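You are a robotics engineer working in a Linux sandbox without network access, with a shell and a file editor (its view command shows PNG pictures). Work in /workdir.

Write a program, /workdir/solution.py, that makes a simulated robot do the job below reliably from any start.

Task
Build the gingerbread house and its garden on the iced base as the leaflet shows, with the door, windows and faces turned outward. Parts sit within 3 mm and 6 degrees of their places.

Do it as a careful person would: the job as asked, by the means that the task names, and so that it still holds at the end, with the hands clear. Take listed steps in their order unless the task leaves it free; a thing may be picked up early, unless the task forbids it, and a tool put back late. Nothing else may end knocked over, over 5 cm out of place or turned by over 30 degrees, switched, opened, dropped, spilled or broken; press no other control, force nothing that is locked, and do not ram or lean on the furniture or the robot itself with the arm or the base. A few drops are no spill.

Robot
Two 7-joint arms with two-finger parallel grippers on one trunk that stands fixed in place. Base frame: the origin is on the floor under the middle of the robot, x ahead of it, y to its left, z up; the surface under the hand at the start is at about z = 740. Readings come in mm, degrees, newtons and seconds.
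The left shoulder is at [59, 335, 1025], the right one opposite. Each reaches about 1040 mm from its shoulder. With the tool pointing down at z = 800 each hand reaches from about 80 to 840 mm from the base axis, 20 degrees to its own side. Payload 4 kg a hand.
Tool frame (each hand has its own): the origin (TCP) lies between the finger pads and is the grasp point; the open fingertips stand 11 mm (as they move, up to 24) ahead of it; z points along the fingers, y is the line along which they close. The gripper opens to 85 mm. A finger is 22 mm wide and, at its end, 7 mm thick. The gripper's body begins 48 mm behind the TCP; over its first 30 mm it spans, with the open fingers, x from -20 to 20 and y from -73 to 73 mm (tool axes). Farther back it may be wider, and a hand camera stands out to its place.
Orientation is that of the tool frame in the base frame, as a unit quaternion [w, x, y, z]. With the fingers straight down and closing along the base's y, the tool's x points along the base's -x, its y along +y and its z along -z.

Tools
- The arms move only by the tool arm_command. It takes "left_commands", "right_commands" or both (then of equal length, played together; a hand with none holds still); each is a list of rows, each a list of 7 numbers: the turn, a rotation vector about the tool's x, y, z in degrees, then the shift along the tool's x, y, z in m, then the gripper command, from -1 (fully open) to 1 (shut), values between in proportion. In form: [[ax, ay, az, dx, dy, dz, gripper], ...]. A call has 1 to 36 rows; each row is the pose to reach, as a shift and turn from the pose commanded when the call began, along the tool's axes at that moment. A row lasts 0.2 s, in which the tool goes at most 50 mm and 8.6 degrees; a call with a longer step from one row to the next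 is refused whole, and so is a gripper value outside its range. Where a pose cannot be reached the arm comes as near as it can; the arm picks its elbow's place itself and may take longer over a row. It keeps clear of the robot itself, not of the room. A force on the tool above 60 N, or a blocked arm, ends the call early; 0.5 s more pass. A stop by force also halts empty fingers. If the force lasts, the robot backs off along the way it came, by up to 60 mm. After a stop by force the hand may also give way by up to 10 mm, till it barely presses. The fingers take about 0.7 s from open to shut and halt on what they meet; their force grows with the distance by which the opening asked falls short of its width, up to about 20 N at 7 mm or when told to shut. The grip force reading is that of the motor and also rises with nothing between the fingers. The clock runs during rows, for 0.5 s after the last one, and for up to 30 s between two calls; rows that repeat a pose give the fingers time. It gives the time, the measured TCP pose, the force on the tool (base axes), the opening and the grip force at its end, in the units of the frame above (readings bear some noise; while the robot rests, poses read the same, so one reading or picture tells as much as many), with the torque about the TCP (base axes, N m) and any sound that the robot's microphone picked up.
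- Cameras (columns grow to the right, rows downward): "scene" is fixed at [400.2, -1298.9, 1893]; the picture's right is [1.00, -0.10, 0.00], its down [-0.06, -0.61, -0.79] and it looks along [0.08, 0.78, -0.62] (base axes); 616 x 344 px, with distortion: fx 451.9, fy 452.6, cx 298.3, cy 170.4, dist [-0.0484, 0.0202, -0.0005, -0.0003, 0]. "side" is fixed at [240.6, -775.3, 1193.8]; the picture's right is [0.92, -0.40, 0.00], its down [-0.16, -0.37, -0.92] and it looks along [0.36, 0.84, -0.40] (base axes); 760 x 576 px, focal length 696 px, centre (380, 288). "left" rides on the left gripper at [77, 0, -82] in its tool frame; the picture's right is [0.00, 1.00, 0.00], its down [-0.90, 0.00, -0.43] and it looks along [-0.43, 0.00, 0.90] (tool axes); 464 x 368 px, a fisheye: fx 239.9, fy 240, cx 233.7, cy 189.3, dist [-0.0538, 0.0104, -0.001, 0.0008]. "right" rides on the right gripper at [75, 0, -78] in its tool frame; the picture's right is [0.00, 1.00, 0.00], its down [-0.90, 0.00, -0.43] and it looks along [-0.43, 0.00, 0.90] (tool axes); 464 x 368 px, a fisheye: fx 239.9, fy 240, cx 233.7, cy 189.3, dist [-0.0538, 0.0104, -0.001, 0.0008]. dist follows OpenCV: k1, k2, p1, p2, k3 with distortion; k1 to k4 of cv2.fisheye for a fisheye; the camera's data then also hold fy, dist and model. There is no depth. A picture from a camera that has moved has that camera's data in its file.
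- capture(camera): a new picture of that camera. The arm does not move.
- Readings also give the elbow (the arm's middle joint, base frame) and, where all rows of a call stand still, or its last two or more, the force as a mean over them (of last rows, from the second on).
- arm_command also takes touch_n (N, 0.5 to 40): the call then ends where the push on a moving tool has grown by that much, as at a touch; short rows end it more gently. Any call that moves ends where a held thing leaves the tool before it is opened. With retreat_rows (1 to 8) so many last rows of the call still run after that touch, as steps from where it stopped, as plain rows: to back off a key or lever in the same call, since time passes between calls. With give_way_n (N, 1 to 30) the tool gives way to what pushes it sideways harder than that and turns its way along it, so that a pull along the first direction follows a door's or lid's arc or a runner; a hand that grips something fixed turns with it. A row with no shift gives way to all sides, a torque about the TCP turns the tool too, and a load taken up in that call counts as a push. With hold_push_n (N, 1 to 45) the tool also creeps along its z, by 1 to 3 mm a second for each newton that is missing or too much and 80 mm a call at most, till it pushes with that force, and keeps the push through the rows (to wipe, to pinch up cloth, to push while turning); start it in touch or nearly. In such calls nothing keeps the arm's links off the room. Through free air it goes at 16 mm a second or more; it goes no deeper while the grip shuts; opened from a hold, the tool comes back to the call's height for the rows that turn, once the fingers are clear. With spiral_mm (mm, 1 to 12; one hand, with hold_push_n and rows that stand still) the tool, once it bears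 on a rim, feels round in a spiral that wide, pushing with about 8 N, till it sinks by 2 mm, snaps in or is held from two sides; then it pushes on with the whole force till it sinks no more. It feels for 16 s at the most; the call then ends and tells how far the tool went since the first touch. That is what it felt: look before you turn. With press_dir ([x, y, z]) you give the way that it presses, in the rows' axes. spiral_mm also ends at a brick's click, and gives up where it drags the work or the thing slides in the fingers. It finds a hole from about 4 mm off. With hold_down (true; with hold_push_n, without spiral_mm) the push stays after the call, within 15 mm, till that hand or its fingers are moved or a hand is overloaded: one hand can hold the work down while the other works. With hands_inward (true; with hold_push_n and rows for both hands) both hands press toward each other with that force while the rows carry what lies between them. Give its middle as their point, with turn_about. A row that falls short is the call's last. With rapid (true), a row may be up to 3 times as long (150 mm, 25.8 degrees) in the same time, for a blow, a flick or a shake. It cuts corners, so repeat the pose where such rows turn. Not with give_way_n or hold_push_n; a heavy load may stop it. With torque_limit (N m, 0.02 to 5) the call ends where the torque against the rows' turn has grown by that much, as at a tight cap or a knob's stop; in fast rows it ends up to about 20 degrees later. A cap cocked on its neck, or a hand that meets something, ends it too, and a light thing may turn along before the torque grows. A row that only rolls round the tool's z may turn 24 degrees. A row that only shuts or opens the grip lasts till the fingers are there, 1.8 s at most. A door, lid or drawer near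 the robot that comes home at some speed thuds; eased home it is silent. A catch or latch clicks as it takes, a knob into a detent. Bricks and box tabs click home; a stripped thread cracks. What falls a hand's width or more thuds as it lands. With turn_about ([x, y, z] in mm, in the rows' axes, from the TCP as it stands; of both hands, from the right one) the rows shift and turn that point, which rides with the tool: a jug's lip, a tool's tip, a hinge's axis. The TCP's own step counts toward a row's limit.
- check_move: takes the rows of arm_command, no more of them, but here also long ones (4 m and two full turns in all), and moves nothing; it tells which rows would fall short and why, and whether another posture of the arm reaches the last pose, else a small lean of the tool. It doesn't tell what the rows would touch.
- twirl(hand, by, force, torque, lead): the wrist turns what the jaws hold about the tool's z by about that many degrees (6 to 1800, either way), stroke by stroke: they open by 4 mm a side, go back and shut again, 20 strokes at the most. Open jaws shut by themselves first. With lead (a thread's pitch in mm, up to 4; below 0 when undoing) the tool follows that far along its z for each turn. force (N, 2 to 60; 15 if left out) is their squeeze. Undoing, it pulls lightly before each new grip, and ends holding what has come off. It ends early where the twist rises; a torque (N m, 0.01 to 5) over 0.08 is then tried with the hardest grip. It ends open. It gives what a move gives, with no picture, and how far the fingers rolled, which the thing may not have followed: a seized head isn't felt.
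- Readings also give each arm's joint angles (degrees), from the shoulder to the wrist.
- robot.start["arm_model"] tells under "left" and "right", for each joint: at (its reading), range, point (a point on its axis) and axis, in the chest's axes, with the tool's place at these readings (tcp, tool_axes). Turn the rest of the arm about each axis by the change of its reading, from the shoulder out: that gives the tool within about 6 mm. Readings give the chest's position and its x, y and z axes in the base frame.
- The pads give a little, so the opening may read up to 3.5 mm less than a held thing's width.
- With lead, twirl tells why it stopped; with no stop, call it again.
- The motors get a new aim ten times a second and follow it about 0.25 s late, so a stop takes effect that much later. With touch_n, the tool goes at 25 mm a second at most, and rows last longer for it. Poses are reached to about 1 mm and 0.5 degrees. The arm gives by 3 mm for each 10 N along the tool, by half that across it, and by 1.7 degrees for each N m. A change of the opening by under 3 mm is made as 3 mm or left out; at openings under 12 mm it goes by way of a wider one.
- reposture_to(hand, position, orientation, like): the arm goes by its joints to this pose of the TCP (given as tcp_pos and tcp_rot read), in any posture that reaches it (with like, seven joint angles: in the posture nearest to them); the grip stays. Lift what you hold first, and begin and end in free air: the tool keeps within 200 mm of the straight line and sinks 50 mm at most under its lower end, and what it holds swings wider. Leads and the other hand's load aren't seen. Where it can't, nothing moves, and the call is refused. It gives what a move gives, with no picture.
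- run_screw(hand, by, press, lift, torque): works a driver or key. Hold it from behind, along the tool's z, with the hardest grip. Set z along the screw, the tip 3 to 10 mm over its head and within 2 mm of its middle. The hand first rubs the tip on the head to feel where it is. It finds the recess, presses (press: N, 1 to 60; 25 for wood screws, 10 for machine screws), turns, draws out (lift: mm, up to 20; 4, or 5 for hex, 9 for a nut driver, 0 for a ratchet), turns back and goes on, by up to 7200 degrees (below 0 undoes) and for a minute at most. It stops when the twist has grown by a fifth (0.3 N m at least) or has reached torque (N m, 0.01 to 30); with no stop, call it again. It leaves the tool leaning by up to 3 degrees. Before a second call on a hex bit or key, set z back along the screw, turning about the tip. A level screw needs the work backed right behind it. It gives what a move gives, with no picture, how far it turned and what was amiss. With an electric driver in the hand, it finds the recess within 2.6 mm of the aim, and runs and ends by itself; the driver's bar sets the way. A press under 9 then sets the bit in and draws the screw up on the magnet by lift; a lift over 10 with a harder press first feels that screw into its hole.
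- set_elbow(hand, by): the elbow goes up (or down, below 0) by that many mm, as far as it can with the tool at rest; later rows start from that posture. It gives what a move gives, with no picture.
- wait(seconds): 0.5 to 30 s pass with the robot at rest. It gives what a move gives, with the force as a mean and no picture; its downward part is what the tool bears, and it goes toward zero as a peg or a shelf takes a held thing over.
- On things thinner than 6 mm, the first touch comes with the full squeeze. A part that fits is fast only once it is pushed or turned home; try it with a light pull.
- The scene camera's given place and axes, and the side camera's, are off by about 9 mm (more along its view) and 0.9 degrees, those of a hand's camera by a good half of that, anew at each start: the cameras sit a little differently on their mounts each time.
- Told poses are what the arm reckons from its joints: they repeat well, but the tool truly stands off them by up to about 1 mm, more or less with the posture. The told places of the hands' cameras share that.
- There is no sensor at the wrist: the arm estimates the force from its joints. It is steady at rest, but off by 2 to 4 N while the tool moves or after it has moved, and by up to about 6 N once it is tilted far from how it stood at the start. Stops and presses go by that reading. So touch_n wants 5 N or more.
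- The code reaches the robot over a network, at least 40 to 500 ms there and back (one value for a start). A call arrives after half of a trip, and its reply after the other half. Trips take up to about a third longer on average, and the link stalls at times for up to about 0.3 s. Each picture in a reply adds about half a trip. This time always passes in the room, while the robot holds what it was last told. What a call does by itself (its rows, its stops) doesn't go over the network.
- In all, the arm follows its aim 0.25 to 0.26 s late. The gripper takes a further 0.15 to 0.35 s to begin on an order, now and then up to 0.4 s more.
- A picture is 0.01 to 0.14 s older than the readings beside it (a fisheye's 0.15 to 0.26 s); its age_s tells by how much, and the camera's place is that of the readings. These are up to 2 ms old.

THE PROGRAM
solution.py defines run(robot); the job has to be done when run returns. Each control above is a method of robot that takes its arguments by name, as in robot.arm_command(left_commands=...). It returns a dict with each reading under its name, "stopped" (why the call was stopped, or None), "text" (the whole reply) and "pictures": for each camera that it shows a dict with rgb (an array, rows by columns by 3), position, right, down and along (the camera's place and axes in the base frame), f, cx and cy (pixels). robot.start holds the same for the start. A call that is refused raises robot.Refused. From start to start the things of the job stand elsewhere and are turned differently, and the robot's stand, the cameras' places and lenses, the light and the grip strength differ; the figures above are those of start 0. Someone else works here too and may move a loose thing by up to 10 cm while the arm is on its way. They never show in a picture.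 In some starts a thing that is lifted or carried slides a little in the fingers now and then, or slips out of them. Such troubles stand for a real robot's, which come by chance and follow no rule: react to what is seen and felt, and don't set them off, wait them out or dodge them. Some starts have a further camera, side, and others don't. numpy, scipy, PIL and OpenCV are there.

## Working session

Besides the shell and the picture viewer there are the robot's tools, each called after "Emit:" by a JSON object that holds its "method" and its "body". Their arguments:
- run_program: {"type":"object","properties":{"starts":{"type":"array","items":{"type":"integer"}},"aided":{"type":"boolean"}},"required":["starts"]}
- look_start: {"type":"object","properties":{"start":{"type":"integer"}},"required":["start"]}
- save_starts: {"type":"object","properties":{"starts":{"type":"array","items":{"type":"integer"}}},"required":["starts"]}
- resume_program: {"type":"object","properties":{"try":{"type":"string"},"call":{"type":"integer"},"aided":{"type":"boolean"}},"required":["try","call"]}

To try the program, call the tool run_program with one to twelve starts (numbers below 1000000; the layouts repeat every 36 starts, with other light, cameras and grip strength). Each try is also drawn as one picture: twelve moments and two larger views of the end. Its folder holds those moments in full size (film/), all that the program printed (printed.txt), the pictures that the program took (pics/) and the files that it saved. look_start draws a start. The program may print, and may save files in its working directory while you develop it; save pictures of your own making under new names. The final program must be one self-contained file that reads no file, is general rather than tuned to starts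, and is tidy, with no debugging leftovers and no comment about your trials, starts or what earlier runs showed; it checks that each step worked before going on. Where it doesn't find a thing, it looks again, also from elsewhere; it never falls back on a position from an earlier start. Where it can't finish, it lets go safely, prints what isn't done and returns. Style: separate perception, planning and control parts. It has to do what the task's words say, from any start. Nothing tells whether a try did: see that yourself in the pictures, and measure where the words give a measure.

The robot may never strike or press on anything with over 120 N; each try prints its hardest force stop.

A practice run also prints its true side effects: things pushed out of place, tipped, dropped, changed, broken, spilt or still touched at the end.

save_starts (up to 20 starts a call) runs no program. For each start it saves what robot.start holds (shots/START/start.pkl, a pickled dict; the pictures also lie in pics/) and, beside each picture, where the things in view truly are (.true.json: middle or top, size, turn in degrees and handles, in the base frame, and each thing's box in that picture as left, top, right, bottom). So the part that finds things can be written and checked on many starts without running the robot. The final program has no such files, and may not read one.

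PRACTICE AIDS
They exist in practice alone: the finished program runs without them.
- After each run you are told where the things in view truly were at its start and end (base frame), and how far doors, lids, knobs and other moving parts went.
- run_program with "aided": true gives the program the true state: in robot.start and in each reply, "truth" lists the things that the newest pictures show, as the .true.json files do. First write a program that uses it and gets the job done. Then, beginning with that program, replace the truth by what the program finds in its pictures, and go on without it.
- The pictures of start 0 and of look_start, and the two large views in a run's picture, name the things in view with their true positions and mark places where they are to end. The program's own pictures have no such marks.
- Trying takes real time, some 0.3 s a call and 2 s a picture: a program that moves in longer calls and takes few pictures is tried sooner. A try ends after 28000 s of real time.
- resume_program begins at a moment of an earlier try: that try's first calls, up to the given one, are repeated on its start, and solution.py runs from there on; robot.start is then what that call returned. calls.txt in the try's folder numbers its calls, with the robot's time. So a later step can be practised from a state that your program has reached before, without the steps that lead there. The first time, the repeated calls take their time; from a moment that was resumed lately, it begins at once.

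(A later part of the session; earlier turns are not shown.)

```bash
cd /workdir && cat src/3_perception.py
```

```text
# =====================================================================================
# Perception
# =====================================================================================

WORK_AREA = ((200.0, 960.0), (-660.0, 660.0))

# How far a thing may be from where it is thought to be, along and about its axes
FLAT = (6, 6, 0.02, 0.01, 0.01, 1.5)
STEADY = (0.12, 0.12, 0.01, 0.01, 0.01, 0.03)
IN_SLOT = (0.7, 0.7, 0.2, 4, 0.2, 0.6)
IN_HOLE = (0.5, 0.5, 0.2, 2.5, 2.5, 2)
IN_HAND = (4, 1.5, 4, 0.5, 4, 0.5)
SIDEWAYS = (0.01, 2, 0.01, 0.4, 0.01, 0.3)
UPWARD = (0.3, 0.3, 8, 0.1, 0.1, 0.1)
LET_GO = (2, 2, 2, 3, 2, 2)

# A picture tells little about how far off a round rod is
ROD_IN_HAND = {CANE: (4, 1, 0.3, 0.01, 0.01, 5), STICK: (0.5, 1, 0.3, 0.01, 1, 0.5)}
ROD_LET_GO = {CANE: IN_HOLE, STICK: (0.5, 2, 0.5, 0.01, 1, 2)}

# How a cookie may slide between the fingers: when it is carried, and when it misses its slot
SLIPS = list(itertools.product(np.arange(-8, 8.1, 0.5), [0], (-8, -4, 0)))
RISES = [(0, 0, z) for z in range(13)]

# How things look from above: size, colours, colours beside them, headings to try, further turns that look alike
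FOOTPRINTS = {BASE: (BASE_SIZE, WHITE, GREY | TAN, range(0, 180, 5), (0, 180)),
              RACK: (RACK_SIZE, TAN, PALE, range(0, 180, 5), (0, 90, 180, 270)),
              ROOF: (ROOF_SIZE, BROWN | RED, GREY, range(0, 180, 5), (0, 180)),
              LEAFLET: (LEAFLET_FOOT, WHITE, GREY, range(-120, -55, 5), (0,))}


def in_work_area(point):
    return all(low < value < high for value, (low, high) in zip(point, WORK_AREA))


def classify(rgb, table_colour):
    """The colour class of every pixel, judged against the colour of the table."""
    level = np.log((rgb + 3) / (table_colour + 3))
    warm, yellow, light = level[..., 0] - level[..., 1], level[..., 1] - level[..., 2], level[..., 1]
    rules = [((warm < -0.18) & (yellow > 0.1), GREEN),
             ((warm > 0.13) & (yellow < 0.4 * warm) & (level[..., 0] > -1.0), RED),
             ((warm > 0.37) | ((warm > 0.27) & (light < -0.9)), BROWN),
             (light < -0.85, DARK),
             ((warm > 0.13) & (yellow > 0.2), TAN),
             (light > 0.22, WHITE)]
    return np.select(*zip(*rules), GREY).astype(np.uint8)


class Calibration:
    """How one arm's joints and its camera stand off from what the robot tells."""

    SIGMA = np.r_[5.0, 5.0, 9.0, [0.6] * 3, [0.1] * 7]

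    def __init__(self, arm_model, chest):
        self.model, self.chest = arm_model, chest
        self.values = np.zeros(13)
        self.table_colour = None

    def joint_axes(self, angles):
        """A point on each joint's axis and its direction, in the base frame."""
        pose, points, axes = self.chest, [], []
        for point, axis, at, angle in zip(self.model["point"], self.model["axis"], self.model["at"], angles):
            points.append(apply(pose, point))
            axes.append(pose[:3, :3] @ unit(axis))
            pose = turned(pose, axes[-1] * (angle - at), points[-1])
        return np.array(points), np.array(axes)

    def bend(self, joints):
        """The motion that takes a told pose of the hand to the true one."""
        points, axes = joints
        turns = self.values[6:, None] * axes
        return from_step(np.r_[np.cross(points, np.radians(turns)).sum(0), turns.sum(0)])


class View:
    """One picture of a hand's camera, with the solids of the hands that may stand in it."""

    def __init__(self, picture, calibration, angles, hands):
        self.calibration, self.joints = calibration, calibration.joint_axes(angles)
        axes = Rotation.from_matrix(np.array([picture[k] for k in ("right", "down", "along")]).T)
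        self.told = make_pose(axes.as_matrix(), picture["position"])
        self.focal = np.array([picture["f"], picture.get("fy", picture["f"])])
        self.centre = np.array([picture["cx"], picture["cy"]])
        self.distortion = np.array(picture["dist"][:4], float)
        self.rgb, self.hands = np.asarray(picture["rgb"], np.float32), hands
        self.update()
        if calibration.table_colour is None:
            calibration.table_colour = self.table_colour()
        self.labels = classify(cv2.GaussianBlur(self.rgb, (3, 3), 0.6), calibration.table_colour)

    def update(self, correction=np.eye(4)):
        """Takes up the arm's newest calibration."""
        self.pose = correction @ self.calibration.bend(self.joints) @ self.told @ from_step(self.calibration.values[:6])
        self.eye = self.pose[:3, 3]

    def project(self, points):
        local = (points - self.eye) @ self.pose[:3, :3]
        radius = np.hypot(local[..., 0], local[..., 1]) + 1e-9
        angle = np.arctan2(radius, local[..., 2])
        bent = angle * np.polyval(np.r_[self.distortion[::-1], 1], angle ** 2)
        return local[..., :2] * (bent / radius)[..., None] * self.focal + self.centre

    def rays(self, pixels):
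        flat = (pixels - self.centre) / self.focal
        bent = angle = norm(flat, axis=-1, keepdims=True) + 1e-9
        for _ in range(6):
            angle = bent / np.polyval(np.r_[self.distortion[::-1], 1], angle ** 2)
        return np.concatenate([flat / bent * np.sin(angle), np.cos(angle)], -1) @ self.pose[:3, :3].T

    def at_height(self, pixels, z):
        rays = self.rays(pixels)
        return self.eye + rays * ((z - self.eye[2]) / rays[..., 2])[..., None]

    def shows(self, pixels, margin=5):
        size = np.array(self.rgb.shape[1::-1])
        inside = (pixels > margin).all(-1) & (pixels < size - 1 - margin).all(-1)
        return inside & (norm(pixels - self.centre, axis=-1) < self.focal[0] * 0.98 - margin)

    def sample(self, image, pixels, mode=cv2.INTER_NEAREST):
        pixels = np.clip(pixels, -1e3, 1e4).astype(np.float32)
        return cv2.remap(image, pixels[..., 0], pixels[..., 1], mode)

    def labels_at(self, points):
        """The colour class in which a grid of points appears; 0 outside the picture."""
        pixels = self.project(points)
        return self.sample(self.labels, pixels) * self.shows(pixels)

    def table_colour(self):
        pixels = self.project(plan_grid(((280, 700), (-450, 450)), 8, TABLE_Z))
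        colours = self.sample(self.rgb, pixels)[self.shows(pixels)]
        colours = colours[(np.ptp(colours, axis=1) < 0.2 * colours.max(1)) & (colours.min(1) > 70)]
        return np.median(colours[colours[:, 1] <= np.percentile(colours[:, 1], 70)], axis=0)

    def first_hits(self, things, rays):
        return first_hits(solids_of(things) + self.hands, self.eye, rays)

    def visible(self, features, things):
        """Those of the features that this picture should show clearly."""
        point, tangent, _, first, second = features.vectors.transpose(1, 0, 2)
        sight = unit(self.eye - point)
        facing = np.where(features.codes[:, 0] == OUTLINE, dot(first, sight) * dot(second, sight) < 0, dot(first, sight) > 0.3)
        keep = facing & (np.abs(dot(tangent, sight)) < 0.97) & self.shows(self.project(point))
        features, sight = features[keep], sight[keep]
        point, tangent, outward, first, _ = features.vectors.transpose(1, 0, 2)
        outline = features.codes[:, 0] == OUTLINE
        across = unit(np.cross(tangent, sight))
        across *= np.sign(dot(across, outward))[:, None]
        features.vectors[outline, 2] = across[outline]
        pixel_size = norm(self.eye - point, axis=1, keepdims=True) / self.focal[0]
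        probes = point + np.where(outline[:, None], 2.5 * pixel_size * across, 0.5 * first)
        entry, behind = self.first_hits(things, probes - self.eye)
        return features[(entry > 0.998) & ~(outline & (np.where(behind, behind, GREY) & ~features.codes[:, 2] > 0))]

    def match(self, features, radius):
        """Looks across each feature for its change of colour.

        Gives which were found, how many pixels off, and how that offset grows with a shift and a
        turn (about the origin of the base frame) of the feature.
        """
        point, tangent, outward = features.vectors.transpose(1, 0, 2)[:3]
        pixel = self.project(point)
        slopes = np.stack([self.project(point + 0.1 * axis) - pixel for axis in np.eye(3)], -1) / 0.1
        normal = unit(np.einsum("nij,nj->ni", slopes, tangent))[:, ::-1] * [1, -1]
        normal *= np.sign(dot(normal, np.einsum("nij,nj->ni", slopes, outward)))[:, None]
        gradient = np.einsum("ni,nij->nj", normal, slopes)
        offsets = np.arange(-radius - 5, radius + 5.1, 0.5)
        line = pixel[:, None] + normal[:, None] * offsets[:, None]
        colours, labels = self.sample(self.rgb, line, cv2.INTER_LINEAR), self.sample(self.labels, line)
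        near = np.exp(-(offsets[10:-10] / radius) ** 2)
        found, offset = find_edges(colours, labels, features.codes, near)
        lines = features.codes[:, 0] == LINE
        found[lines], offset[lines] = find_lines(colours[lines], labels[lines], features.codes[lines], near)
        return found, offset / 2 + offsets[0], np.c_[gradient, np.radians(np.cross(point, gradient))]


def window(profiles, shift):
    """The searched part of profiles that have ten spare samples at each end, moved by some samples."""
    return profiles[:, 10 + shift:profiles.shape[1] - 10 + shift]


def around(profiles, best, reach):
    return profiles[np.arange(len(best))[:, None], best[:, None] + np.arange(-reach, reach + 1)]


def find_edges(colours, labels, codes, weight):
    """In each profile, the step from the inside colours to the outside colours, to a fraction of a sample."""
    inside, outside = labels & codes[:, 1:2] > 0, labels & codes[:, 2:3] > 0
    fits = (sum(window(inside, -k) * 1 for k in range(2, 7)) >= 2) & (sum(window(outside, k) * 1 for k in range(2, 7)) >= 3)
    strength = fits * norm(window(colours, 2) - window(colours, -2), axis=2) * weight
    best = strength.argmax(1) + 10
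    part = around(colours, best, 5)
    start, step = part[:, :2].mean(1), part[:, -2:].mean(1) - part[:, :2].mean(1)
    share = np.clip(dot(part - start[:, None], step[:, None]) / (dot(step, step)[:, None] + 1), 0, 1)
    return (strength.max(1) > 4) & (norm(step, axis=1) > 15), best + 5.5 - share.sum(1)


def find_lines(colours, labels, codes, weight):
    """In each profile, the middle of a light line on the outside colours."""
    blue, outside = colours[..., 2], labels & codes[:, 2:3] > 0
    fits = np.all([sum(window(outside, s * k) * 1 for k in range(5, 11)) >= 2 for s in (-1, 1)], axis=0)
    strength = fits * (window(blue, 0) - np.maximum(window(blue, -8), window(blue, 8))) * weight
    best = strength.argmax(1) + 10
    part = around(blue, best, 8)
    part = np.maximum(part - (part.max(1) + part.min(1))[:, None] / 2, 0) + 1e-6
    return strength.max(1) > 10, best + part @ np.arange(-8, 9) / part.sum(1)


def plan_grid(area, spacing, z):
    x, y = np.meshgrid(*(np.arange(a, b, spacing) for a, b in area), indexing="ij")
    return np.stack([x, y, np.full(x.shape, z)], -1).astype(float)


def twist_map(pose):
    """Turns a step in the axes of a pose into a shift and a turn about the base frame's origin."""
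    rotation, result = pose[:3, :3], np.zeros((6, 6))
    result[:3, :3] = result[3:, 3:] = rotation
    result[:3, 3:] = np.radians(np.cross(pose[:3, 3], rotation.T).T)
    return result


def solve_robustly(rows, offsets, sigma, so_far, scale):
    """The step that best explains the offsets, outliers aside, for unknowns with a known spread."""
    rows, known = rows * sigma, so_far / np.maximum(sigma, 1e-9)
    step, weight = np.zeros(len(sigma)), np.ones(len(offsets))
    for width in (4 * scale, 2 * scale, scale, scale):
        weight = 1.5 / (1 + ((offsets - rows @ step) / width) ** 2)
        step = np.linalg.solve((rows.T * weight) @ rows + np.eye(len(sigma)), (rows.T * weight) @ offsets - known)
    return step * sigma


class Fit:
    """The motion that brings a model onto a picture, and the share of its features that then agree."""

    def __init__(self, change=np.eye(4), step=np.zeros(6), hits=0, count=0):
        self.change, self.step, self.hits, self.count = change, step, hits, count
        self.score = hits / max(count, 20)


class Scene:
    """What is known of the things on the table."""

    def __init__(self):
        self.things = {}

    def __getitem__(self, name):
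        return self.things[name]

    def __iter__(self):
        return iter(self.things.values())

    def add(self, thing):
        self.things[thing.name] = thing
        return thing

    def copy(self):
        scene = Scene()
        for thing in self:
            scene.add(Thing(thing.name, thing.model, thing.pose)).put(thing.pose, scene.things.get(getattr(thing.parent, "name", None)))
        return scene

    def family(self, thing):
        return [thing] + [other for other in self if other.parent is thing]

    def cloud(self, without=()):
        return np.vstack([np.zeros((0, 3))] + [apply(t.pose, t.model.cloud) for t in self if t not in without])

    def fit(self, views, thing, sigma, radii, about=None, start=np.eye(4), members=None):
        """Fits a thing with all that stands on it, without changing it.

        sigma is the expected error along and about the axes of the pose 'about'; radii are the
        search widths in pixels; start is a motion to try first.
        """
        local, sigma = thing.local, np.array(sigma, float)
        about = start @ (thing.pose if about is None else about)
        members = members or self.family(thing)
        things = list(dict.fromkeys(list(self) + members))
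        total, change, seen = np.zeros(6), start, None
        for k, radius in enumerate(list(radii) + [2]):
            if seen is None or k == len(radii) - 1:
                thing.correct(change)
                features = sum((t.model.features.moved(t.pose) for t in members), Features())
                seen = [(view, view.visible(features, things).moved(inverse(change))) for view in views]
                seen = [(view, chosen) for view, chosen in seen if len(chosen)]
                thing.local = local
                if not seen:
                    return Fit()
            found, offsets, rows = map(np.concatenate, zip(*(v.match(f.moved(change), radius) for v, f in seen)))
            if k == len(radii):
                return Fit(change, total, int((found & (np.abs(offsets) < 1.2)).sum()), len(found))
            total += solve_robustly(rows[found] @ twist_map(about), offsets[found], sigma, total, max(0.6, radius / 5))
            change = about @ from_step(total) @ inverse(about) @ start


def calibrate(views, scene, level):
    """Finds the errors of the arms and their cameras, and the base's pose, from pictures of its slots."""
    base = scene["base"]
    owners = list(dict.fromkeys(view.calibration for view in views))
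    sigma = np.concatenate([[20.0, 20.0, 0.02, 0.01, 0.01, 5.0] if level else [20.0] * 3 + [5.0] * 3]
                           + [Calibration.SIGMA] * len(owners))
    origin = frame(*base.pose[:2, 3], TABLE_Z + BASE_SIZE[2], rz=heading(base.pose)) if level else base.pose
    total = np.zeros(6)
    # Each picture is matched on its own first, so that large errors cannot mislead the common fit.
    guides = [scene.fit([view], base, (8, 8, 8, 1, 1, 2), (12, 6, 3)).change @ base.pose for view in views]
    for radius in (3, 3, 2, 2):
        base.put(origin @ from_step(total), None)
        all_rows, all_offsets, counts = [], [], []
        for view, guide in zip(views, guides or [base.pose] * len(views)):
            seen = view.visible(SLOTS.features.moved(guide), list(scene)[1:])
            found, offsets, rows = view.match(seen, radius) if len(seen) else (np.zeros(0, bool), np.zeros(0), np.zeros((0, 6)))
            rows, offsets = rows[found], offsets[found]
            offsets = offsets + rows @ to_step(guide @ inverse(base.pose))
            points, axes = view.joints
            column = 6 + 13 * owners.index(view.calibration)
            full = np.zeros((len(rows), len(sigma)))
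            full[:, :6] = rows @ twist_map(origin)
            full[:, column:column + 6] = -rows @ twist_map(view.pose)
            full[:, column + 6:column + 13] = -rows @ np.c_[np.radians(np.cross(points, axes)), axes].T
            all_rows.append(full), all_offsets.append(offsets), counts.append(len(seen))
        so_far = np.concatenate([total] + [owner.values for owner in owners])
        step = solve_robustly(np.vstack(all_rows), np.concatenate(all_offsets), sigma, so_far, 5.0 if guides else 0.6)
        total, guides = total + step[:6], None
        for k, owner in enumerate(owners):
            owner.values = owner.values + step[6 + 13 * k:19 + 13 * k]
        for view in views:
            view.update()
    base.put(origin @ from_step(total), None)
    return [float((np.abs(offsets) < 0.8).sum()) / max(count, 20) for offsets, count in zip(all_offsets, counts)]


def find_rectangles(view, size, wanted, unwanted, angles):
    """Poses of the likeliest level rectangles of a colour."""
    spacing = 4.0
    grid = plan_grid(WORK_AREA, spacing, TABLE_Z + size[2])
    labels = view.labels_at(grid)
    evidence = (labels & wanted > 0).astype(np.float32) - (labels & unwanted > 0)
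    half = int(math.hypot(*size[:2]) / 2 / spacing) + 6
    x, y = np.mgrid[-half:half + 1, -half:half + 1] * spacing
    scores = []
    for angle in angles:
        c, s = direction(angle)[:2]
        beyond = np.maximum(np.abs(c * x + s * y) - size[0] / 2, np.abs(c * y - s * x) - size[1] / 2)
        inside, ring = beyond < 0, (beyond >= 0) & (beyond < 18)
        kernel = (inside / inside.sum() - 0.6 * ring / ring.sum()).astype(np.float32)
        scores.append(cv2.filter2D(evidence, -1, kernel, borderType=cv2.BORDER_CONSTANT))
    best, turn, poses = np.max(scores, axis=0), np.argmax(scores, axis=0), []
    while len(poses) < 8 and best.max() > 0.45:
        cell = np.unravel_index(best.argmax(), best.shape)
        poses.append(frame(*grid[cell], rz=angles[turn[cell]]))
        best[norm(grid - grid[cell], axis=2) < max(min(size[:2]) * 0.9, 80)] = 0
    return poses


def locate(scene, views, thing):
    """Searches the pictures for a thing on the table, and moves it there. Tells whether it was found."""
    *footprint, turns = FOOTPRINTS[thing.model]
    others = scene.cloud(without=scene.family(thing))
    sigma = {BASE: (15, 15, 6, 3, 3, 5), LEAFLET: (15, 15, 0.1, 0.1, 0.1, 3)}.get(thing.model, (15, 15, 4, 0.7, 0.7, 5))
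    fits = []
    for view in views:
        for pose in find_rectangles(view, *footprint):
            if (norm(others - pose[:3, 3], axis=1) > 30).all():
                starts = (on_table(thing.model, pose @ frame(rz=turn)) @ inverse(thing.pose) for turn in turns)
                fits += [scene.fit([view], thing, sigma, (10, 5, 3, 2), start=start) for start in starts]
    best = max(fits, key=lambda fit: fit.hits / (fit.count + 100), default=Fit())
    if best.hits >= 40 and best.score > 0.5:
        thing.correct(best.change)
        return True
    return False


def confirm(scene, views, thing):
    """Refits a thing that lies on the table. Tells whether it is about where it was thought to be."""
    members = [member for member in scene.family(thing) if member.model not in (CANE, STICK)]
    fit = scene.fit(views, thing, FLAT, (10, 5, 3, 2), None, on_table(thing.model, thing.pose) @ inverse(thing.pose), members)
    if fit.score > 0.5:
        thing.correct(fit.change)
    return fit.score > 0.5


def register(scene, view):
    """Lines a picture up with the base's slots, or follows a base that has slid a little. False if it is not there."""
    base = scene["base"]
    tight, loose = (scene.fit([view], base, sigma, radii, members=[Thing("slots", SLOTS, np.eye(4), base)])
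                    for sigma, radii in ((STEADY, (2, 2)), (FLAT, (12, 6, 3, 2))))
    if loose.score > 0.5 and loose.hits > 1.3 * tight.hits + 15:
        base.correct(loose.change)
        return True
    view.update(inverse(tight.change))
    return tight.count < 40 or tight.score > 0.3


def measure(scene, view, part, sigma, about=None):
    """Refits a part. Tells whether it was seen."""
    if part.model is STICK:
        part.put(align_stick(view, part.pose), part.parent)
    fit = scene.fit([view], part, sigma, (12, 6, 3, 2), about)
    if fit.score > 0.4:
        part.correct(fit.change)
    return fit.score > 0.4


def measure_in_hand(scene, view, part, tool):
    """Refits a held part, also one that has swung about the line along which the fingers close."""
    held, pads = part.local, tool @ frame(z=12)
    for swing in (0, 8, -8, 16, -16, 24, -24)[:1 if part.model in ROD_IN_HAND else None]:
        part.correct(pads @ frame(ry=swing) @ inverse(pads))
        if measure(scene, view, part, ROD_IN_HAND.get(part.model, IN_HAND), pads):
            return
        part.local = held


def measure_edge_on(scene, view, part, tool, slides):
    """Finds how a cookie has slid in its plane between the fingers, from where its brown ends in the picture."""
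    fan = view.eye + np.array([(-math.sin(angle), 0, math.cos(angle)) for angle in np.arange(-0.3, 1.3, 0.002)]) @ tool[:3, :3].T * 140
    flat = apply(inverse(part.pose), fan) * (1, 0, 1)
    rays = apply(part.pose, np.r_[flat - (0, 1, 0), flat + (0, 1, 0)]) - view.eye
    labels, own = view.labels_at(view.eye + rays[None])[0], BROWN | GREEN
    behind, colours = first_hits(solids_of(thing for thing in scene if thing is not part), view.eye, rays)
    evidence = ((labels & own > 0) & (colours & own == 0)) * 1.0 - (labels & PALE > 0)

    def worth(slide):
        covered = first_hits(solids_of([part]), view.eye - part.pose[:3, :3] @ slide, rays)[0] < behind
        return evidence[covered].sum() - np.abs(slide) @ (1.5, 0, 1.5)

    part.put(part.pose @ frame(*max(slides, key=worth)), part.parent)


def measure_stem(scene, view, cane):
    """Finds how a held cane has turned about its hook, from its pink and from how it covers the dark holes in the base."""
    base = scene["base"].pose
    pixels = view.project(apply(cane.pose, (0, 0, -TAB_DEPTH))).round() + np.mgrid[-22:23, -22:23].reshape(2, -1).T
    ground = apply(inverse(base), view.at_height(pixels, base[2, 3]))
    over_hole = np.min([norm(ground - (x, CANE_Y, 0), axis=1) for x in CANE_X], axis=0) < 4.8
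    red, green, _ = view.sample(view.rgb, pixels[None])[0].T
    dark, rays = view.sample(view.labels, pixels[None])[0] & (BROWN | DARK | TAN) > 0, view.rays(pixels)
    pink = (red - green) / (red + green + 1)
    evidence = np.where(over_hole, 1 - 2.0 * dark, np.clip(8 * ~dark * (pink - np.median(pink[~dark])) - 0.15, -0.15, 0.3))

    def pose(turn):
        return cane.pose @ frame(*HOOK, *turn) @ inverse(frame(*HOOK))

    def worth(turn):
        return evidence[np.isfinite(CANE.solids[0].entry(pose(turn), view.eye, rays))].sum() - 0.5 * norm(turn)

    best = np.zeros(2)
    for step in (1.5, 0.3):
        best = max(best + step * np.mgrid[-5:6, -5:6].reshape(2, -1).T, key=worth)
    cane.put(pose(best), cane.parent)


def red_streaks(scene, view):
    """For each straight red streak that no known thing explains: its length and the pixels at its two ends."""
    red = cv2.morphologyEx(np.uint8(view.labels == RED), cv2.MORPH_CLOSE, np.ones((3, 3)))
    count, blobs = cv2.connectedComponents(red)
    things = [thing for thing in scene if thing.model not in (BASE, STICK)]
    for k in range(1, count):
        pixels = np.argwhere(blobs == k)[:, ::-1].astype(float)
        pixels = pixels[view.shows(pixels) & (view.rays(pixels)[:, 2] < -0.4)]
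        if len(pixels) >= 20 and np.isfinite(view.first_hits(things, view.rays(pixels))[0]).mean() < 0.4:
            points = view.at_height(pixels, TABLE_Z + 10)
            middle = points.mean(0)
            axes = np.linalg.svd(points - middle, full_matrices=False)[2]
            along, across = axes[:2] @ (points - middle).T
            if across.std() < min(8.0, np.ptp(along) / 5) and in_work_area(middle):
                yield np.ptp(along), view.project(middle + np.outer([along.min(), along.max()], axes[0]))


def resting_heights(base, ends):
    """The heights of a stick's ends as it lies on the table, on the base or against its edge."""
    shares = np.linspace(0, 1, 51)
    points = apply(inverse(base.pose), ends[0] + np.outer(shares, ends[1] - ends[0]))
    over = shares[(np.abs(points[:, :2]) < np.array(BASE_SIZE[:2]) / 2 - 3).all(1)]
    if len(over) < 3 or over.min() <= 0.5 <= over.max():
        rise = np.full(2, len(over) >= 3)
    else:
        rise = np.array([0, 1 / over.min()] if over.min() > 0.5 else [1 / (1 - over.max()), 0])
    return TABLE_Z + STICK_RADIUS + BASE_SIZE[2] * rise


def align_stick(view, pose):
    """The stick's pose, moved along itself to where its red ends sharply; its other end may fade to white."""
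    shifts, half, eye = np.arange(-30, 30, 0.25), STICK_LENGTH / 2, apply(inverse(pose), view.eye)
    drop = np.zeros(len(shifts))
    for end, step, across in itertools.product((-1, 1), (-3, -2, -1, 1, 2, 3), range(-6, 7, 2)):
        outline = half + STICK_RADIUS * abs(eye[0] - end * half) / norm(eye[1:])
        line = np.outer(shifts + end * (outline + step), (1, 0, 0)) + (0, across, 0)
        red, green, blue = view.sample(view.rgb, view.project(apply(pose, line))[None], cv2.INTER_LINEAR)[0].T
        drop -= np.sign(step) * np.maximum(red - green - 2 * np.abs(green - blue), 0)
    return pose @ frame(shifts[drop.argmax()])


def stick_axis(pose, share=1.0, count=15):
    return apply(pose, np.outer(np.linspace(-share, share, count), (STICK_LENGTH / 2, 0, 0)))


def lies_on_stick(base):
    return slant(base.pose) > 0.8


def find_stick_end(scene, views):
    """The pose of the stick under the base, with its x toward the end that shows; None if no end does."""
    base, found = scene["base"], []
    for view in views:
        for length, pixels in red_streaks(scene, view):
            ends = view.at_height(pixels, TABLE_Z + STICK_RADIUS)
            inner, outer = sorted(ends, key=lambda end: margin(BASE, base.pose, end[None]))
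            pose = along_line(outer - unit(outer - inner) * STICK_LENGTH / 2, outer - inner)
            if margin(BASE, base.pose, stick_axis(pose)) < 0 < margin(BASE, base.pose, outer[None]) and view.shows(view.project(outer), 15):
                found.append((norm(view.eye - outer) / length, pose))
    return min(found, key=lambda entry: entry[0], default=(0, None))[1]


def find_stick(scene, views):
    """The pose of the stick from the nearest picture that shows all of it lying, or None."""
    found, things = [], [thing for thing in scene if thing.model not in (BASE, STICK)]
    for view in views:
        for length, pixels in red_streaks(scene, view):
            if 0.62 < length / STICK_LENGTH < 1.25:
                ends = view.at_height(pixels, TABLE_Z + 13)
                for _ in range(3):
                    ends = view.at_height(view.project(ends), resting_heights(scene["base"], ends))
                    pose = align_stick(view, along_line(ends.mean(0), ends[1] - ends[0]))
                    ends = stick_axis(pose, count=2)
                whole, middle = stick_axis(pose, 1.06), stick_axis(pose, 0.85)
                hits = np.r_[view.first_hits([], whole - view.eye)[0], view.first_hits(things, middle - view.eye)[0]]
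                if view.shows(view.project(whole)).all() and (hits > 1).all():
                    found.append((norm(view.eye - pose[:3, 3]), pose))
    return min(found, key=lambda entry: entry[0], default=(0, None))[1]
```

```bash
cd /workdir && cat src/4_planning.py
```

```text
# =====================================================================================
# Planning
# =====================================================================================

SHOULDERS = {"left": np.array([59.0, 335.0, 1025.0]), "right": np.array([59.0, -335.0, 1025.0])}
UPPER_ARM, FOREARM, WRIST = 421.0, 314.5, 309.5
MAX_REACH, MAX_TWIST = 726.0, 162.0
FINGERS_DOWN = frame(ry=180)
NEAR_EDGE = 275.0       # nothing is moved nearer to the robot than this, lest it leave the table
STICK_ROOM = 85.0       # the stick can be picked up beside the house from this distance to the base
HOVER = 10.0     # how far a held part stays from everything while it is lined up


class Trouble(Exception):
    """A step did not work or cannot be done."""


def forearm(side, point, axis):
    """The forearm's direction and the wrist's distance from the shoulder, for a TCP and a tool axis."""
    reach = point - WRIST * axis - SHOULDERS[side]
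    line, distance = unit(reach), np.clip(norm(reach, axis=-1, keepdims=True), 200.0, 733.0)
    along = (UPPER_ARM ** 2 - FOREARM ** 2 + distance ** 2) / (2 * distance)
    across = unit(np.cross(UP, line))
    elbow = unit(np.cross(line, across) + across * (0.3 if side == "left" else -0.3))
    return unit(line * (distance - along) - elbow * np.sqrt(UPPER_ARM ** 2 - along ** 2)), norm(reach, axis=-1)


def tool_pose(side, point, axis, twist_angle):
    """The pose with this TCP and tool axis in which the last joint stands at about this angle."""
    y = unit(np.cross(axis, forearm(side, point, axis)[0]))
    return make_pose(np.c_[np.cross(y, axis), y, axis], point) @ frame(rz=twist_angle)


def posture(side, poses):
    """For tool poses: the wrist's distance from the shoulder, its bend and its twist."""
    x, y, axis, point = np.moveaxis(poses[..., :3, :], -1, 0)
    arm, distance = forearm(side, point, axis)
    bend = np.arccos(np.clip(dot(arm, axis), -1, 1))
    return distance, np.degrees(bend), np.degrees(np.arctan2(-dot(arm, y), dot(arm, x)))


def twist(side, poses):
    return posture(side, poses)[2]


def strain(side, poses):
    """How near the arm is to its limits in tool poses; over 1 is out of reach."""
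    distance, bend, turn = posture(side, poses)
    near_trunk = np.maximum(420 - poses[..., 0, 3] + WRIST * poses[..., 0, 2], 0) / 220
    return np.max(np.abs([(distance - 540) / (MAX_REACH - 540), (bend - 62) / 50, turn / MAX_TWIST, near_trunk]), axis=0)


def within_reach(side, pose, pivot, limit=MAX_REACH):
    """The pose, leaned about a point toward the shoulder as far as the arm's length needs."""
    for _ in range(8):
        wrist = pose[:3, 3] - WRIST * pose[:3, 2]
        excess = norm(wrist - SHOULDERS[side]) - limit
        if excess < 0.1:
            break
        axis = np.cross(unit(wrist - SHOULDERS[side]), wrist - pivot)
        pose = turned(pose, unit(axis) * min(math.degrees(excess / norm(axis)), 10.0), pivot)
    return pose


def gaze(side, target, distance, twist_angle, tilt=(0.0, 0.0, 0.0)):
    """A tool pose that points down at a target from a distance, so that its camera has it in clear view."""
    axis = unit(0.15 * unit(target - SHOULDERS[side]) - UP + tilt)
    leaned = within_reach(side, tool_pose(side, target - axis * distance, axis, 0.0), target, 700.0)
    return tool_pose(side, leaned[:3, 3], leaned[:3, 2], twist_angle)


def clearance(boxes, pose, cloud):
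    """The distance of boxes, given in the frame of a pose, from the table and from a cloud of points."""
    free = (np.minimum(boxes[:, 0] * pose[2, :3], boxes[:, 1] * pose[2, :3]).sum(1) + pose[2, 3]).min() - TABLE_Z
    free, points = min(free, 20.0), pose[:3, :3].T @ (cloud - pose[:3, 3]).T
    points = points[:, ((points > boxes.min((0, 1))[:, None] - 20) & (points < boxes.max((0, 1))[:, None] + 20)).all(0)]
    beyond = np.maximum(np.maximum(boxes[:, 0, :, None] - points, points - boxes[:, 1, :, None]), 0)
    return min(free, math.sqrt((beyond ** 2).sum(1).min(initial=np.inf)))


def route(side, start, start_twist, end, openings, load, cloud):
    """Poses from start to end that keep the hand and its load clear. A load goes no higher than it has to."""
    boxes, turn = np.r_[finger_boxes(min(openings)), hand_boxes(max(openings))], twist(side, end) - start_twist
    pivot = UP * fingertip(min(openings)) if load is None else load.local[:3, 3]

    def room(pose):
        free = clearance(boxes, pose, cloud)
        return free if load is None else min(free, clearance(load.model.bounds[None], pose @ load.local, cloud))

    ends = [(pose[:3, 3], room(pose)) for pose in (start, end)]

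    @functools.cache
    def station(share, z):
        """The pose at a share of the way and a height, and whether it is too near to something."""
        axis, point = (start + (end - start) * share)[:3, 2:].T
        pose = tool_pose(side, np.r_[point[:2], z], unit(axis), start_twist + turn * share)
        pose = within_reach(side, pose, apply(pose, pivot), MAX_REACH + 3)
        return pose, room(pose) < min([18.0] + [0.7 * free - 0.5 + 0.2 * norm(pose[:3, 3] - at) for at, free in ends])

    length = norm((end - start)[:2, 3]) + 1.5 * abs(turn) + 100 * norm((end - start)[:3, 2])
    shares = np.linspace(0, 1, 2 + int(length / 12))
    heights = np.interp(shares, (0, 1), (start[2, 3], end[2, 3]))
    if load:
        heights[1:-1] = heights.min() + 20
    for _ in range(45):
        heights = np.max(heights - length * np.abs(shares - shares[:, None]), axis=1)
        poses, tight = zip(*map(station, shares, heights))
        if not any(tight):
            return [*poses, end]
        heights += 8 * np.array(tight)
    raise Trouble("no clear way for the %s hand" % side)


def viewpoints(scene, side, twist_now, part):
    """Poses from which a hand's camera sees a part face on, the best first and each from another side."""
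    target = apply(part.pose, part.model.middle)
    normal = part.pose[:3, 2] if part.model in (ROOF, STICK) else part.pose[:3, 1]
    cloud, others = scene.cloud(), solids_of([thing for thing in scene if thing is not part])
    axes = [-direction(turn) * direction(tilt)[1] - UP * direction(tilt)[0] for turn in range(0, 360, 30) for tilt in (10, 28)]
    poses = np.array([tool_pose(side, target - axis * distance, axis, angle)
                      for axis in axes for distance in (110, 150) for angle in range(-135, 136, 45)])
    poses = poses[strain(side, poses) < 0.95]
    eyes, points = poses[:, :3, :3] @ CAMERA + poses[:, :3, 3], apply(part.pose, part.model.cloud[::5])
    seen = (first_hits(others, eye, points - eye)[0] > 0.99 for eye in eyes)
    worth = (np.abs(unit(eyes - target) @ normal) * [share.mean() for share in seen]
             - norm(eyes - target, axis=1) / 1000 - np.abs(twist(side, poses) - twist_now) / 1500)
    taken = []
    for k in np.argsort(-worth):
        if all(norm(eyes[k] - eye) > 110 for eye in taken) and clearance(hand_boxes(85), poses[k], cloud) >= 20:
            taken.append(eyes[k])
            yield poses[k]


class Hold:
    """A way to hold a thing: the tool's pose in the thing's frame and the openings that go with it.

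    The open hand comes and goes along the thing's z, or along its own axis if 'axial'.
    """

    def __init__(self, anchor, depth, width, squeezed, play, cost, leans=(0,), axial=False):
        self.tool = anchor @ FINGERS_DOWN @ frame(z=depth - fingertip(width))
        self.way_out = anchor[:3, 2] if axial else UP
        self.width, self.squeezed, self.cost, self.leans = width, squeezed, cost, np.array(leans)
        self.wide, self.loose, self.by_faces = width + 2 * play, width + play, width == 7


def face_hold(anchor, cost):
    """A cookie by its faces. It breaks in a harder grip, and it may be leaned in its slot for reach."""
    return Hold(anchor, 12, 7, 6.4, 8, cost, (0, -3, 3, -6, 6))


def cookie_holds(*anchors):
    """With the hand tilted in the cookie's plane."""
    return [face_hold(frame(x, 0, z, ry=tilt) @ frame(rz=flip), abs(tilt) / 35 + abs(x) / 12)
            for x, z in anchors for tilt in (0, -12, 12, -24, 24, -35, 35) for flip in (0, 180)]


def peg_holds():
    """A gable by one of its pegs, which lets the hand lean far out of its plane."""
    x, z = on_slope(31, 2)
    return [Hold(frame(rz=turn) @ frame(x, 0, z, ry=PITCH) @ frame(rx=tilt, z=abs(tilt) / 16) @ frame(rz=flip), 0, 18, 17.2, 6, 5,
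                 axial=True)
            for turn in (0, 180) for tilt in (-24, -14, 14, 24) for flip in (-90, 90)]


def branch_holds():
    """By the branches on one side, which leaves room for the forked tree."""
    return [face_hold(frame(rz=turn) @ frame(7 + direction(tilt) @ (11, 12, 0), 0, 60 - tilt / 4, ry=tilt) @ frame(rz=flip), tilt / 35)
            for turn in (0, 180) for tilt in (0, 12, 24, 35) for flip in (0, 180)]


def tip_holds():
    """A tree by the tips of its top branches, which lets the hand lean far out of its plane."""
    return [Hold(frame(z=57, rx=tilt) @ frame(rz=turn), 10, 41, 39.6, 6, 4 + abs(tilt) / 35)
            for tilt in (-15, 15, -25, 25, -35, 35) for turn in (-90, 90)]


def knob_holds():
    """By the knob, with the lowest corner of the fingers just clear of the roof."""
    return [Hold(frame(z=8 + np.abs(direction(tilt)) @ (12, 11, 0), ry=tilt, rz=turn), 12, 19.2, 17.8, 8, abs(tilt) / 40)
            for turn in range(0, 360, 30) for tilt in (0, -14, 14, -27, 27, -40, 40)]


def cane_holds():
    """Across the hook, which keeps the hand slim toward the house."""
    return [Hold(frame(10.2, shift, 57 - abs(tilt) / 9, rx=tilt) @ frame(rz=turn), 12, 29, 24.5, 6,
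                 abs(tilt) / 35 + abs(shift) / 12)
            for shift in (0, -6, 6) for tilt in (0, -12, 12, -24, 24, -35, 35) for turn in (-90, 90)]


def stick_holds(spots, squeezed):
    """From above, with the lowest corner of the fingers just under the stick's axis."""
    return [Hold(frame(x + 7 * np.sign(tilt), 0, 11 * abs(direction(tilt)[1]) - 3.4, ry=tilt) @ frame(rz=flip),
                 0, 10, squeezed, 7, abs(tilt) / 4 + abs(x) / 20)
            for x in spots for tilt in (0, -12, 12, -24, 24) for flip in (0, 180)]


HOLDS = {DOOR_GABLE: cookie_holds((0, 103)) + peg_holds(), WINDOW_GABLE: cookie_holds((0, 103)) + peg_holds(),
         WALL: cookie_holds((0, 62)), FENCE: cookie_holds((0, 24), (-12, 24), (12, 24), (-24, 24), (24, 24)),
         MAN: cookie_holds((0, 57)), SNOWMAN: cookie_holds((0, 47)), FORKED_TREE: cookie_holds((0, 58)) + tip_holds(),
         POINTED_TREE: branch_holds() + tip_holds(), ROOF: knob_holds(), CANE: cane_holds(),
         STICK: stick_holds((0, -25, 25, -50, 50), 7.2)}


class Place:
    """Where a part belongs: its equally good poses, and its way there along its own z.

    The part is clear of all at 'depth' above its seat, meets what guides it at 'entry', and is let
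    go at 'release' from its seat. 'guides' names the places of the parts that it has to fit. It is
    set again if it is seen off by more than 'slack' (mm, degrees). It is lined up 'aside' along its
    y, where it shows against the icing rather than against its slot.
    """

    def __init__(self, name, model, poses, depth=TAB_DEPTH, entry=TAB_DEPTH, guides=(), release=np.eye(4), slack=(4.0, 6.0),
                 aside=0.0):
        self.name, self.model, self.poses, self.release, self.aside = name, model, poses, release, aside
        self.depth, self.entry, self.guides, self.slack = depth, entry, guides, slack


def leaflet_steps():
    """The places on the base in the order of the leaflet; those in one list take parts that are alike."""
    house, gables = frame(HOUSE_X, np.mean(GABLE_Y)), ("door gable", "window gable")
    slot = {name: frame(*centre) for name, centre in GARDEN_SLOTS.items()}
    x, z = on_slope(ROOF_SIZE[0] / 2 + 0.5, 0)
    ridge = house @ frame(z=APEX + STICK_RADIUS / direction(90 - PITCH)[0])
    sides = (("right", 0), ("left", 180))
    return [[Place("door gable", DOOR_GABLE, [frame(HOUSE_X, GABLE_Y[0])])],
            [Place("window gable", WINDOW_GABLE, [frame(HOUSE_X, GABLE_Y[1], rz=180)])],
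            [Place(name + " wall", WALL, [house @ frame(rz=turn) @ frame(50, rz=90)], 80, 40, gables) for name, turn in sides],
            [Place(name + " roof", ROOF, [house @ frame(rz=turn) @ frame(x, 0, z, ry=PITCH)], 14, 12, gables, frame(z=0.5))
             for name, turn in sides],
            *([Place(name, model, [slot[name]], aside=-10)]
              for name, model in (("gingerbread man", MAN), ("snowman", SNOWMAN), ("forked tree", FORKED_TREE))),
            [Place("peppermint stick", STICK, [ridge @ frame(rz=turn) for turn in (-90, 90)], 10, 3, (), frame(z=1.0), (2.4, 6.0))],
            [Place(name + " fence", FENCE, [slot[name + " fence"]], aside=10) for name, _ in sides],
            [Place("pointed tree", POINTED_TREE, [slot["forked tree"] @ frame(rz=turn) for turn in (-90, 90)],
                   76, 40, ("forked tree",))],
            [Place(name + " cane", CANE, [frame(x, CANE_Y, rz=turn)], 9, 9, (), frame(z=1.0), (4.0, 10.0))
             for (name, turn), x in zip(sides, CANE_X[::-1])]]


def guided(goal, model, guides):
    """The goal, shifted as the parts that it has to fit (pairs of a true and a planned pose) stand off."""
    shifts = []
    for true, planned in guides:
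        crossing = apply(inverse(planned) @ goal, model.middle) * (1, 0, 1)
        shifts.append((apply(true, crossing) - apply(planned, crossing)) * (1, 1, 0))
    return shifted(goal, np.clip(np.mean(shifts, axis=0), -2, 2)) if shifts else goal


def strain_cost(side, tools, limit=1.0):
    """The cost of reaching each of some groups of tool poses; infinite beyond the limit."""
    worst = strain(side, tools).max(-1)
    return np.where(worst > limit, np.inf, 6 * np.maximum(worst - 0.6, 0) ** 2 + 100 * np.maximum(worst - 0.95, 0))


def crowding_cost(tools, opening, cloud):
    free = min(clearance(hand_boxes(opening), tool, cloud) for tool in tools)
    return max(10 - free, 0) / 5 if free > 0.5 else np.inf


class Pick:
    """The cheapest way for one hand to take a part in one hold. A cane may first be given a spin in its hole."""

    def __init__(self, side, part, hold, cloud, spin=0):
        self.side, self.part, self.hold, self.spin, self.cost = side, part, hold, spin, np.inf
        tools = np.array([[self.tool(lean, rise) for rise in (0, TAB_DEPTH + 3)] for lean in hold.leans])
        costs = hold.cost + 0.25 * np.abs(hold.leans) + abs(spin) / 90 + strain_cost(side, tools)
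        for k in np.argsort(costs):
            if costs[k] < self.cost:
                cost = costs[k] + crowding_cost(tools[k], self.opening(hold.leans[k]), cloud)
                if cost < self.cost:
                    self.cost, self.lean, self.twist = cost, hold.leans[k], twist(side, tools[k, 0])

    def tool(self, lean, rise=0.0):
        start = along_line(*self.part.pose[:3, [3, 0]].T) if len(self.hold.leans) > 1 else spun(self.part.pose, self.spin)
        return start @ frame(rx=lean) @ frame(*self.hold.way_out * rise) @ self.hold.tool

    def opening(self, lean):
        """Wide enough to pass the top of a part that does not yet lean as the hand does."""
        if len(self.hold.leans) == 1:
            return self.hold.wide
        top = apply(inverse(self.tool(lean)) @ self.part.pose, (0, 0, self.part.model.bounds[1, 2]))
        return self.hold.wide + 2 * abs(top[1])


class Plan:
    """A pick, and the pose of a place to which it brings the part.

    A cane's tip is steered along the camera's line of sight, so that it does not matter how far
    off the tip is. The roof must not stand in that line.
    """

    def __init__(self, pick, place, goal):
        self.pick, self.place, self.goal, self.cost = pick, place, goal, pick.cost
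        eye = apply(pick.hold.tool, CAMERA)
        self.slope = eye * (1, 1, 0) / (eye[2] + TAB_DEPTH) * (place.model is CANE)
        self.hover = shifted(self.over(place.depth + HOVER), (0, place.aside, 0) - 4 * unit(self.slope))
        self.tools = np.array([goal @ place.release @ pose @ pick.hold.tool for pose in (np.eye(4), self.hover)])
        toward_house = goal[1, :3] @ self.slope
        self.cost += np.inf if toward_house > 0.22 else 2.0 * (toward_house > -0.2 and place.model is CANE)

    def over(self, rise):
        """The part's pose on its way down, relative to where it is let go."""
        return frame(*(UP * rise + self.slope * max(rise - self.place.entry - 1, 0)))


def picks_for(scene, part):
    """The ways to take a part that touch nothing else."""
    cloud = scene.cloud(without=[part])
    cloud = cloud[norm(cloud - part.pose[:3, 3], axis=1) < 300]
    spins = (0, -90, 90) if part.model is CANE and part.parent.model is RACK else (0,)
    picks = (Pick(side, part, hold, cloud, spin) for side in SHOULDERS for hold in HOLDS[part.model] for spin in spins)
    return [pick for pick in picks if pick.cost < np.inf]


def spinning_pick(scene, cane, angle):
    """The best way to hold a cane for a spin in its hole."""
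    cloud = scene.cloud(without=[cane])

    def cost(pick):
        way = np.array([turned(pick.tool(0), UP * angle * share, cane.pose[:3, 3]) for share in (0.25, 0.5, 0.75, 1.0)])
        return pick.cost + strain_cost(pick.side, way) + crowding_cost(way, pick.hold.loose, cloud) + 99 * (abs(pick.twist - angle) > 170)

    return min((pick for pick in picks_for(scene, cane) if not pick.spin), key=cost)


def step_plans(scene, parts, places, origin):
    """The plans for each pair of a part and a place, whose poses are given in the frame 'origin'."""
    plans = {}
    for part in parts:
        cloud, picks = scene.cloud(without=[part]), picks_for(scene, part)
        for place in places:
            near = cloud[norm(cloud - (origin @ place.poses[0])[:3, 3], axis=1) < 300]
            plans[part, place] = [Plan(pick, place, goal) for pick in picks for goal in place.poses]
            for plan in (plan for plan in plans[part, place] if plan.cost < np.inf):
                plan.cost += crowding_cost(origin @ plan.tools, plan.pick.hold.loose, near)
    return plans


def cheapest(plans, origin, limit):
    """The cost of the best of some plans, with the reach at the place, and that plan. 99 stands for none."""
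    best = (99.0, None)
    for side in SHOULDERS:
        own = [plan for plan in plans if plan.pick.side == side and plan.cost < np.inf]
        if own:
            tools = origin @ np.array([plan.tools for plan in own])
            turning = np.abs(twist(side, tools[:, 0]) - [plan.pick.twist for plan in own]) / 400
            costs = strain_cost(side, tools, limit) + turning + [plan.cost for plan in own]
            best = min(best, (costs.min(), own[costs.argmin()]), key=lambda entry: entry[0])
    return best


def pair_up(plans, origin, limit=1.0):
    """Pairs like parts with their places at the least cost. Gives the costs and plans, cheapest first."""
    parts, places = (list(dict.fromkeys(keys)) for keys in zip(*plans))
    best = {pair: cheapest(options, origin, limit) for pair, options in plans.items()}
    pairings = [[best[pair] for pair in zip(order, places)] for order in itertools.permutations(parts)]
    return sorted(min(pairings, key=lambda pairing: sum(cost for cost, _ in pairing)), key=lambda entry: entry[0])


def forecast(scene, steps):
    """The plans of all steps, each made as if those before were done and the base stood free."""
    scene, result = scene.copy(), []
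    base = scene["base"]
    base.put(shifted(level(base.pose), (0, 3000, 0)), None)
    for places in steps:
        parts = [thing for thing in scene if thing.model is places[0].model and thing.parent is not base]
        if places[0].model is not STICK:
            result.append(step_plans(scene, parts, places, base.pose))
        for part, place in zip(parts, places):
            part.put(base.pose @ place.poses[0], base)
    return result


class Push:
    """Two open fingers behind an edge of the base, and the shift by which they slide it."""

    GAP = 7.0

    def __init__(self, side, tool, shift):
        self.side, self.tool, self.shift = side, tool, shift


def base_sides(turn):
    """The size of the base along and across a direction of its own."""
    return BASE_SIZE[:2] if turn % 180 == 0 else BASE_SIZE[1::-1]


def push_tools(base, turn, skew):
    """Tool poses behind the edge that faces away from a side of the base, for a push through its middle at a skew."""
    depth, width = base_sides(turn)
    along = np.clip(-depth / 2 * math.tan(math.radians(skew)), 56 - width / 2, width / 2 - 56)
    edge = base.pose @ frame(rz=turn) @ frame(-depth / 2, along)
    for tilt, flip in itertools.product((0, 12, -12, 24, -24, 35), (0, 180)):
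        c, s = direction(tilt)[:2]
        drop = edge[2, 3] - TABLE_Z - 4 - 11 * abs(s)
        foot = level(edge) @ frame(-Push.GAP - (11 + max(s, 0) * drop) / c, 0, -drop, ry=tilt)
        yield foot @ frame(rz=flip) @ FINGERS_DOWN @ frame(z=-fingertip(85))


def pushes(scene, ignored=(), shove=0.0):
    """The straight pushes of the base that touch nothing else, except that they may shove a loose roof a little."""
    base, everything = scene["base"], scene.cloud(without=ignored)
    around = [thing for thing in scene if thing.parent is None and thing.model not in (BASE, STICK)]
    feet = [apply(thing.pose, thing.model.cloud[thing.model.cloud[:, 2] < 30]) for thing in around]
    needed = [min(margin(BASE, base.pose, foot) - 1, 15) - shove * (thing.model is ROOF) for thing, foot in zip(around, feet)]
    cloud, nearest = scene.cloud(without=scene.family(base) + [scene["peppermint stick"]]), apply(base.pose, BASE.cloud)[:, 0].min()
    for turn, skew in itertools.product(range(0, 360, 90), range(-27, 28, 9)):
        line = direction(heading(base.pose) + turn + skew)
        options = [(strain_cost(side, np.array([tool, shifted(tool, line * 50)])) + slant(tool @ FINGERS_DOWN) / 35, side, tool)
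                   for side in SHOULDERS for tool in push_tools(base, turn, skew)
                   if clearance(hand_boxes(85), tool, everything) > 3]
        cost, side, tool = min(options, key=lambda option: option[0], default=(np.inf, None, None))
        for shift in np.outer(np.arange(12, 200 if cost < np.inf else 0, 12), line):
            pose, hand = shifted(base.pose, shift), shifted(tool, shift + line * Push.GAP)
            if (any(margin(BASE, pose, foot) < need for foot, need in zip(feet, needed)) or nearest + shift[0] < min(nearest, NEAR_EDGE)
                    or strain(side, hand) > 1 or clearance(hand_boxes(85), hand, cloud) < 3):
                break
            yield Push(side, tool, shift)


def reaching_push(scene, steps, ignored=()):
    """The push that best brings the places of some steps within reach; None if they are, or if none helps."""
    plans, origin = forecast(scene, steps), level(scene["base"].pose)

    def cost(shift):
        return sum(cost for step in plans for cost, _ in pair_up(step, shifted(origin, shift), 0.99)) + norm(shift) / 15

    if (now := cost(np.zeros(3))) < 99:
        return None
    push = min(pushes(scene, ignored), key=lambda push: cost(push.shift), default=None)
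    return push if push and cost(push.shift) < now - 50 else None


def stick_margins(scene, shift):
    """How far the stick is from the base at the start, the middle and the end of a shift."""
    stick = stick_axis(scene["peppermint stick"].pose)
    return [margin(BASE, shifted(scene["base"].pose, shift * share), stick) for share in (0, 0.5, 1)]


def freeing_push(scene):
    """A short push of the base away from the stick."""
    return max(pushes(scene), key=lambda push: min(stick_margins(scene, push.shift)[2], 60) - (norm(push.shift) + push.shift[0]) / 8,
               default=None)


def downhill(base):
    return unit(base.pose[:3, 2] * (1, 1, 0))


def baring_push(scene, count):
    """A push that may bare the stick under the base: it rolls out as the base goes downhill, and may stay behind sideways."""
    down = downhill(scene["base"])
    return max(pushes(scene, shove=50.0 * (count > 1)), default=None,
               key=lambda push: push.shift @ down + 0.3 * abs(np.cross(down, push.shift)[2]) - 0.1 * push.shift[0])


def pinning_tools(base):
    """Tool poses in which two open fingers stand on the low edge of the base."""
    turn = max(range(0, 360, 90), key=lambda turn: -direction(heading(base.pose) + turn) @ downhill(base))
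    depth, width = base_sides(turn)
    return [base.pose @ frame(rz=turn) @ frame(10 - depth / 2 - 11 * np.sign(tilt), along, 11 * abs(direction(tilt)[1]), ry=tilt)
            @ frame(rz=flip) @ FINGERS_DOWN @ frame(z=-fingertip(85))
            for along in (56 - width / 2, 0, width / 2 - 56) for tilt in (0, 15, -15) for flip in (0, 180)]


def drawing_out(scene):
    """How one hand can draw the stick from under the base while the other holds the base down; None if it cannot.

    Gives the pick, its shift and the pose of the other hand.
    """
    base, stick = scene["base"], scene["peppermint stick"]
    line, axis, options = stick.pose[:3, 0], stick_axis(stick.pose), [(np.inf, None)]
    shift = line * next(length for length in itertools.count(10, 4) if margin(BASE, base.pose, axis + line * length) > 20)
    cloud, others = scene.cloud(without=[stick]), scene.cloud(without=[stick, base])
    fixed = scene.cloud(without=[thing for thing in scene if thing.model in (BASE, STICK, ROOF)])
    for side, other in itertools.permutations(SHOULDERS):
        for pick in (Pick(side, stick, hold, cloud) for hold in stick_holds((25, 40, 55, 64, 72), 4.5)):
            if pick.cost < np.inf:
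                way = np.array([shifted(pick.tool(0), shift * share) for share in (0.3, 0.6, 1.0)])
                cost = pick.cost + strain_cost(side, way) + crowding_cost(way, 17, fixed) + min(crowding_cost(way, 17, others), 5)
                hand = np.vstack([apply(pose, hand_model(24).cloud) for pose in (pick.tool(0), way[-1])])
                for pin in pinning_tools(base):
                    crossed = (pin[1, 3] - way[0, 1, 3]) * np.sign(SHOULDERS[side][1])
                    if crossed < 0 and clearance(hand_boxes(85), pin, hand) > 15:
                        pinning = strain_cost(other, pin[None]) + crowding_cost([pin], 85, others) - norm(pin[:3, 3] - way[0, :3, 3]) / 200
                        options.append((cost + pinning, (pick, shift, pin)))
    return min(options, key=lambda option: option[0])[1]


def parking_places(scene, shift):
    """Free spots on the table for the stick, clear of the base's way, the best first."""
    base = scene["base"]
    cloud = np.vstack([scene.cloud(without=[scene["peppermint stick"]])[::2]]
                      + [apply(shifted(base.pose, shift * share), BASE.cloud[::3]) for share in (0.5, 1)])

    def worth(spot):
        from_base = min(margin(BASE, shifted(base.pose, step), stick_axis(spot)) for step in (0, shift))
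        return min(margin(STICK, spot, cloud), 45) + min(from_base, STICK_ROOM + 10) - norm(spot[:2, 3] - (480, 0)) / 30

    spots = [frame(x, y, TABLE_Z + STICK_RADIUS, rz=turn) for x in range(340, 741, 25) for y in range(-400, 401, 40)
             for turn in (0, 45, 90, 135)]
    spots = sorted((spot for spot in spots if stick_axis(spot)[:, 0].min() > NEAR_EDGE + 15), key=worth, reverse=True)
    return [Place("free spot", STICK, [spot, spot @ frame(rz=180)], 20, 3, (), frame(z=0.5)) for spot in spots[:40]]


def parking_plan(scene, shift, picks):
    """The plan that brings the stick to the best free spot with one of some picks, or None."""
    for place in parking_places(scene, shift):
        if plan := cheapest([Plan(pick, place, goal) for pick in picks for goal in place.poses], np.eye(4), 0.95)[1]:
            return plan
    return None
```

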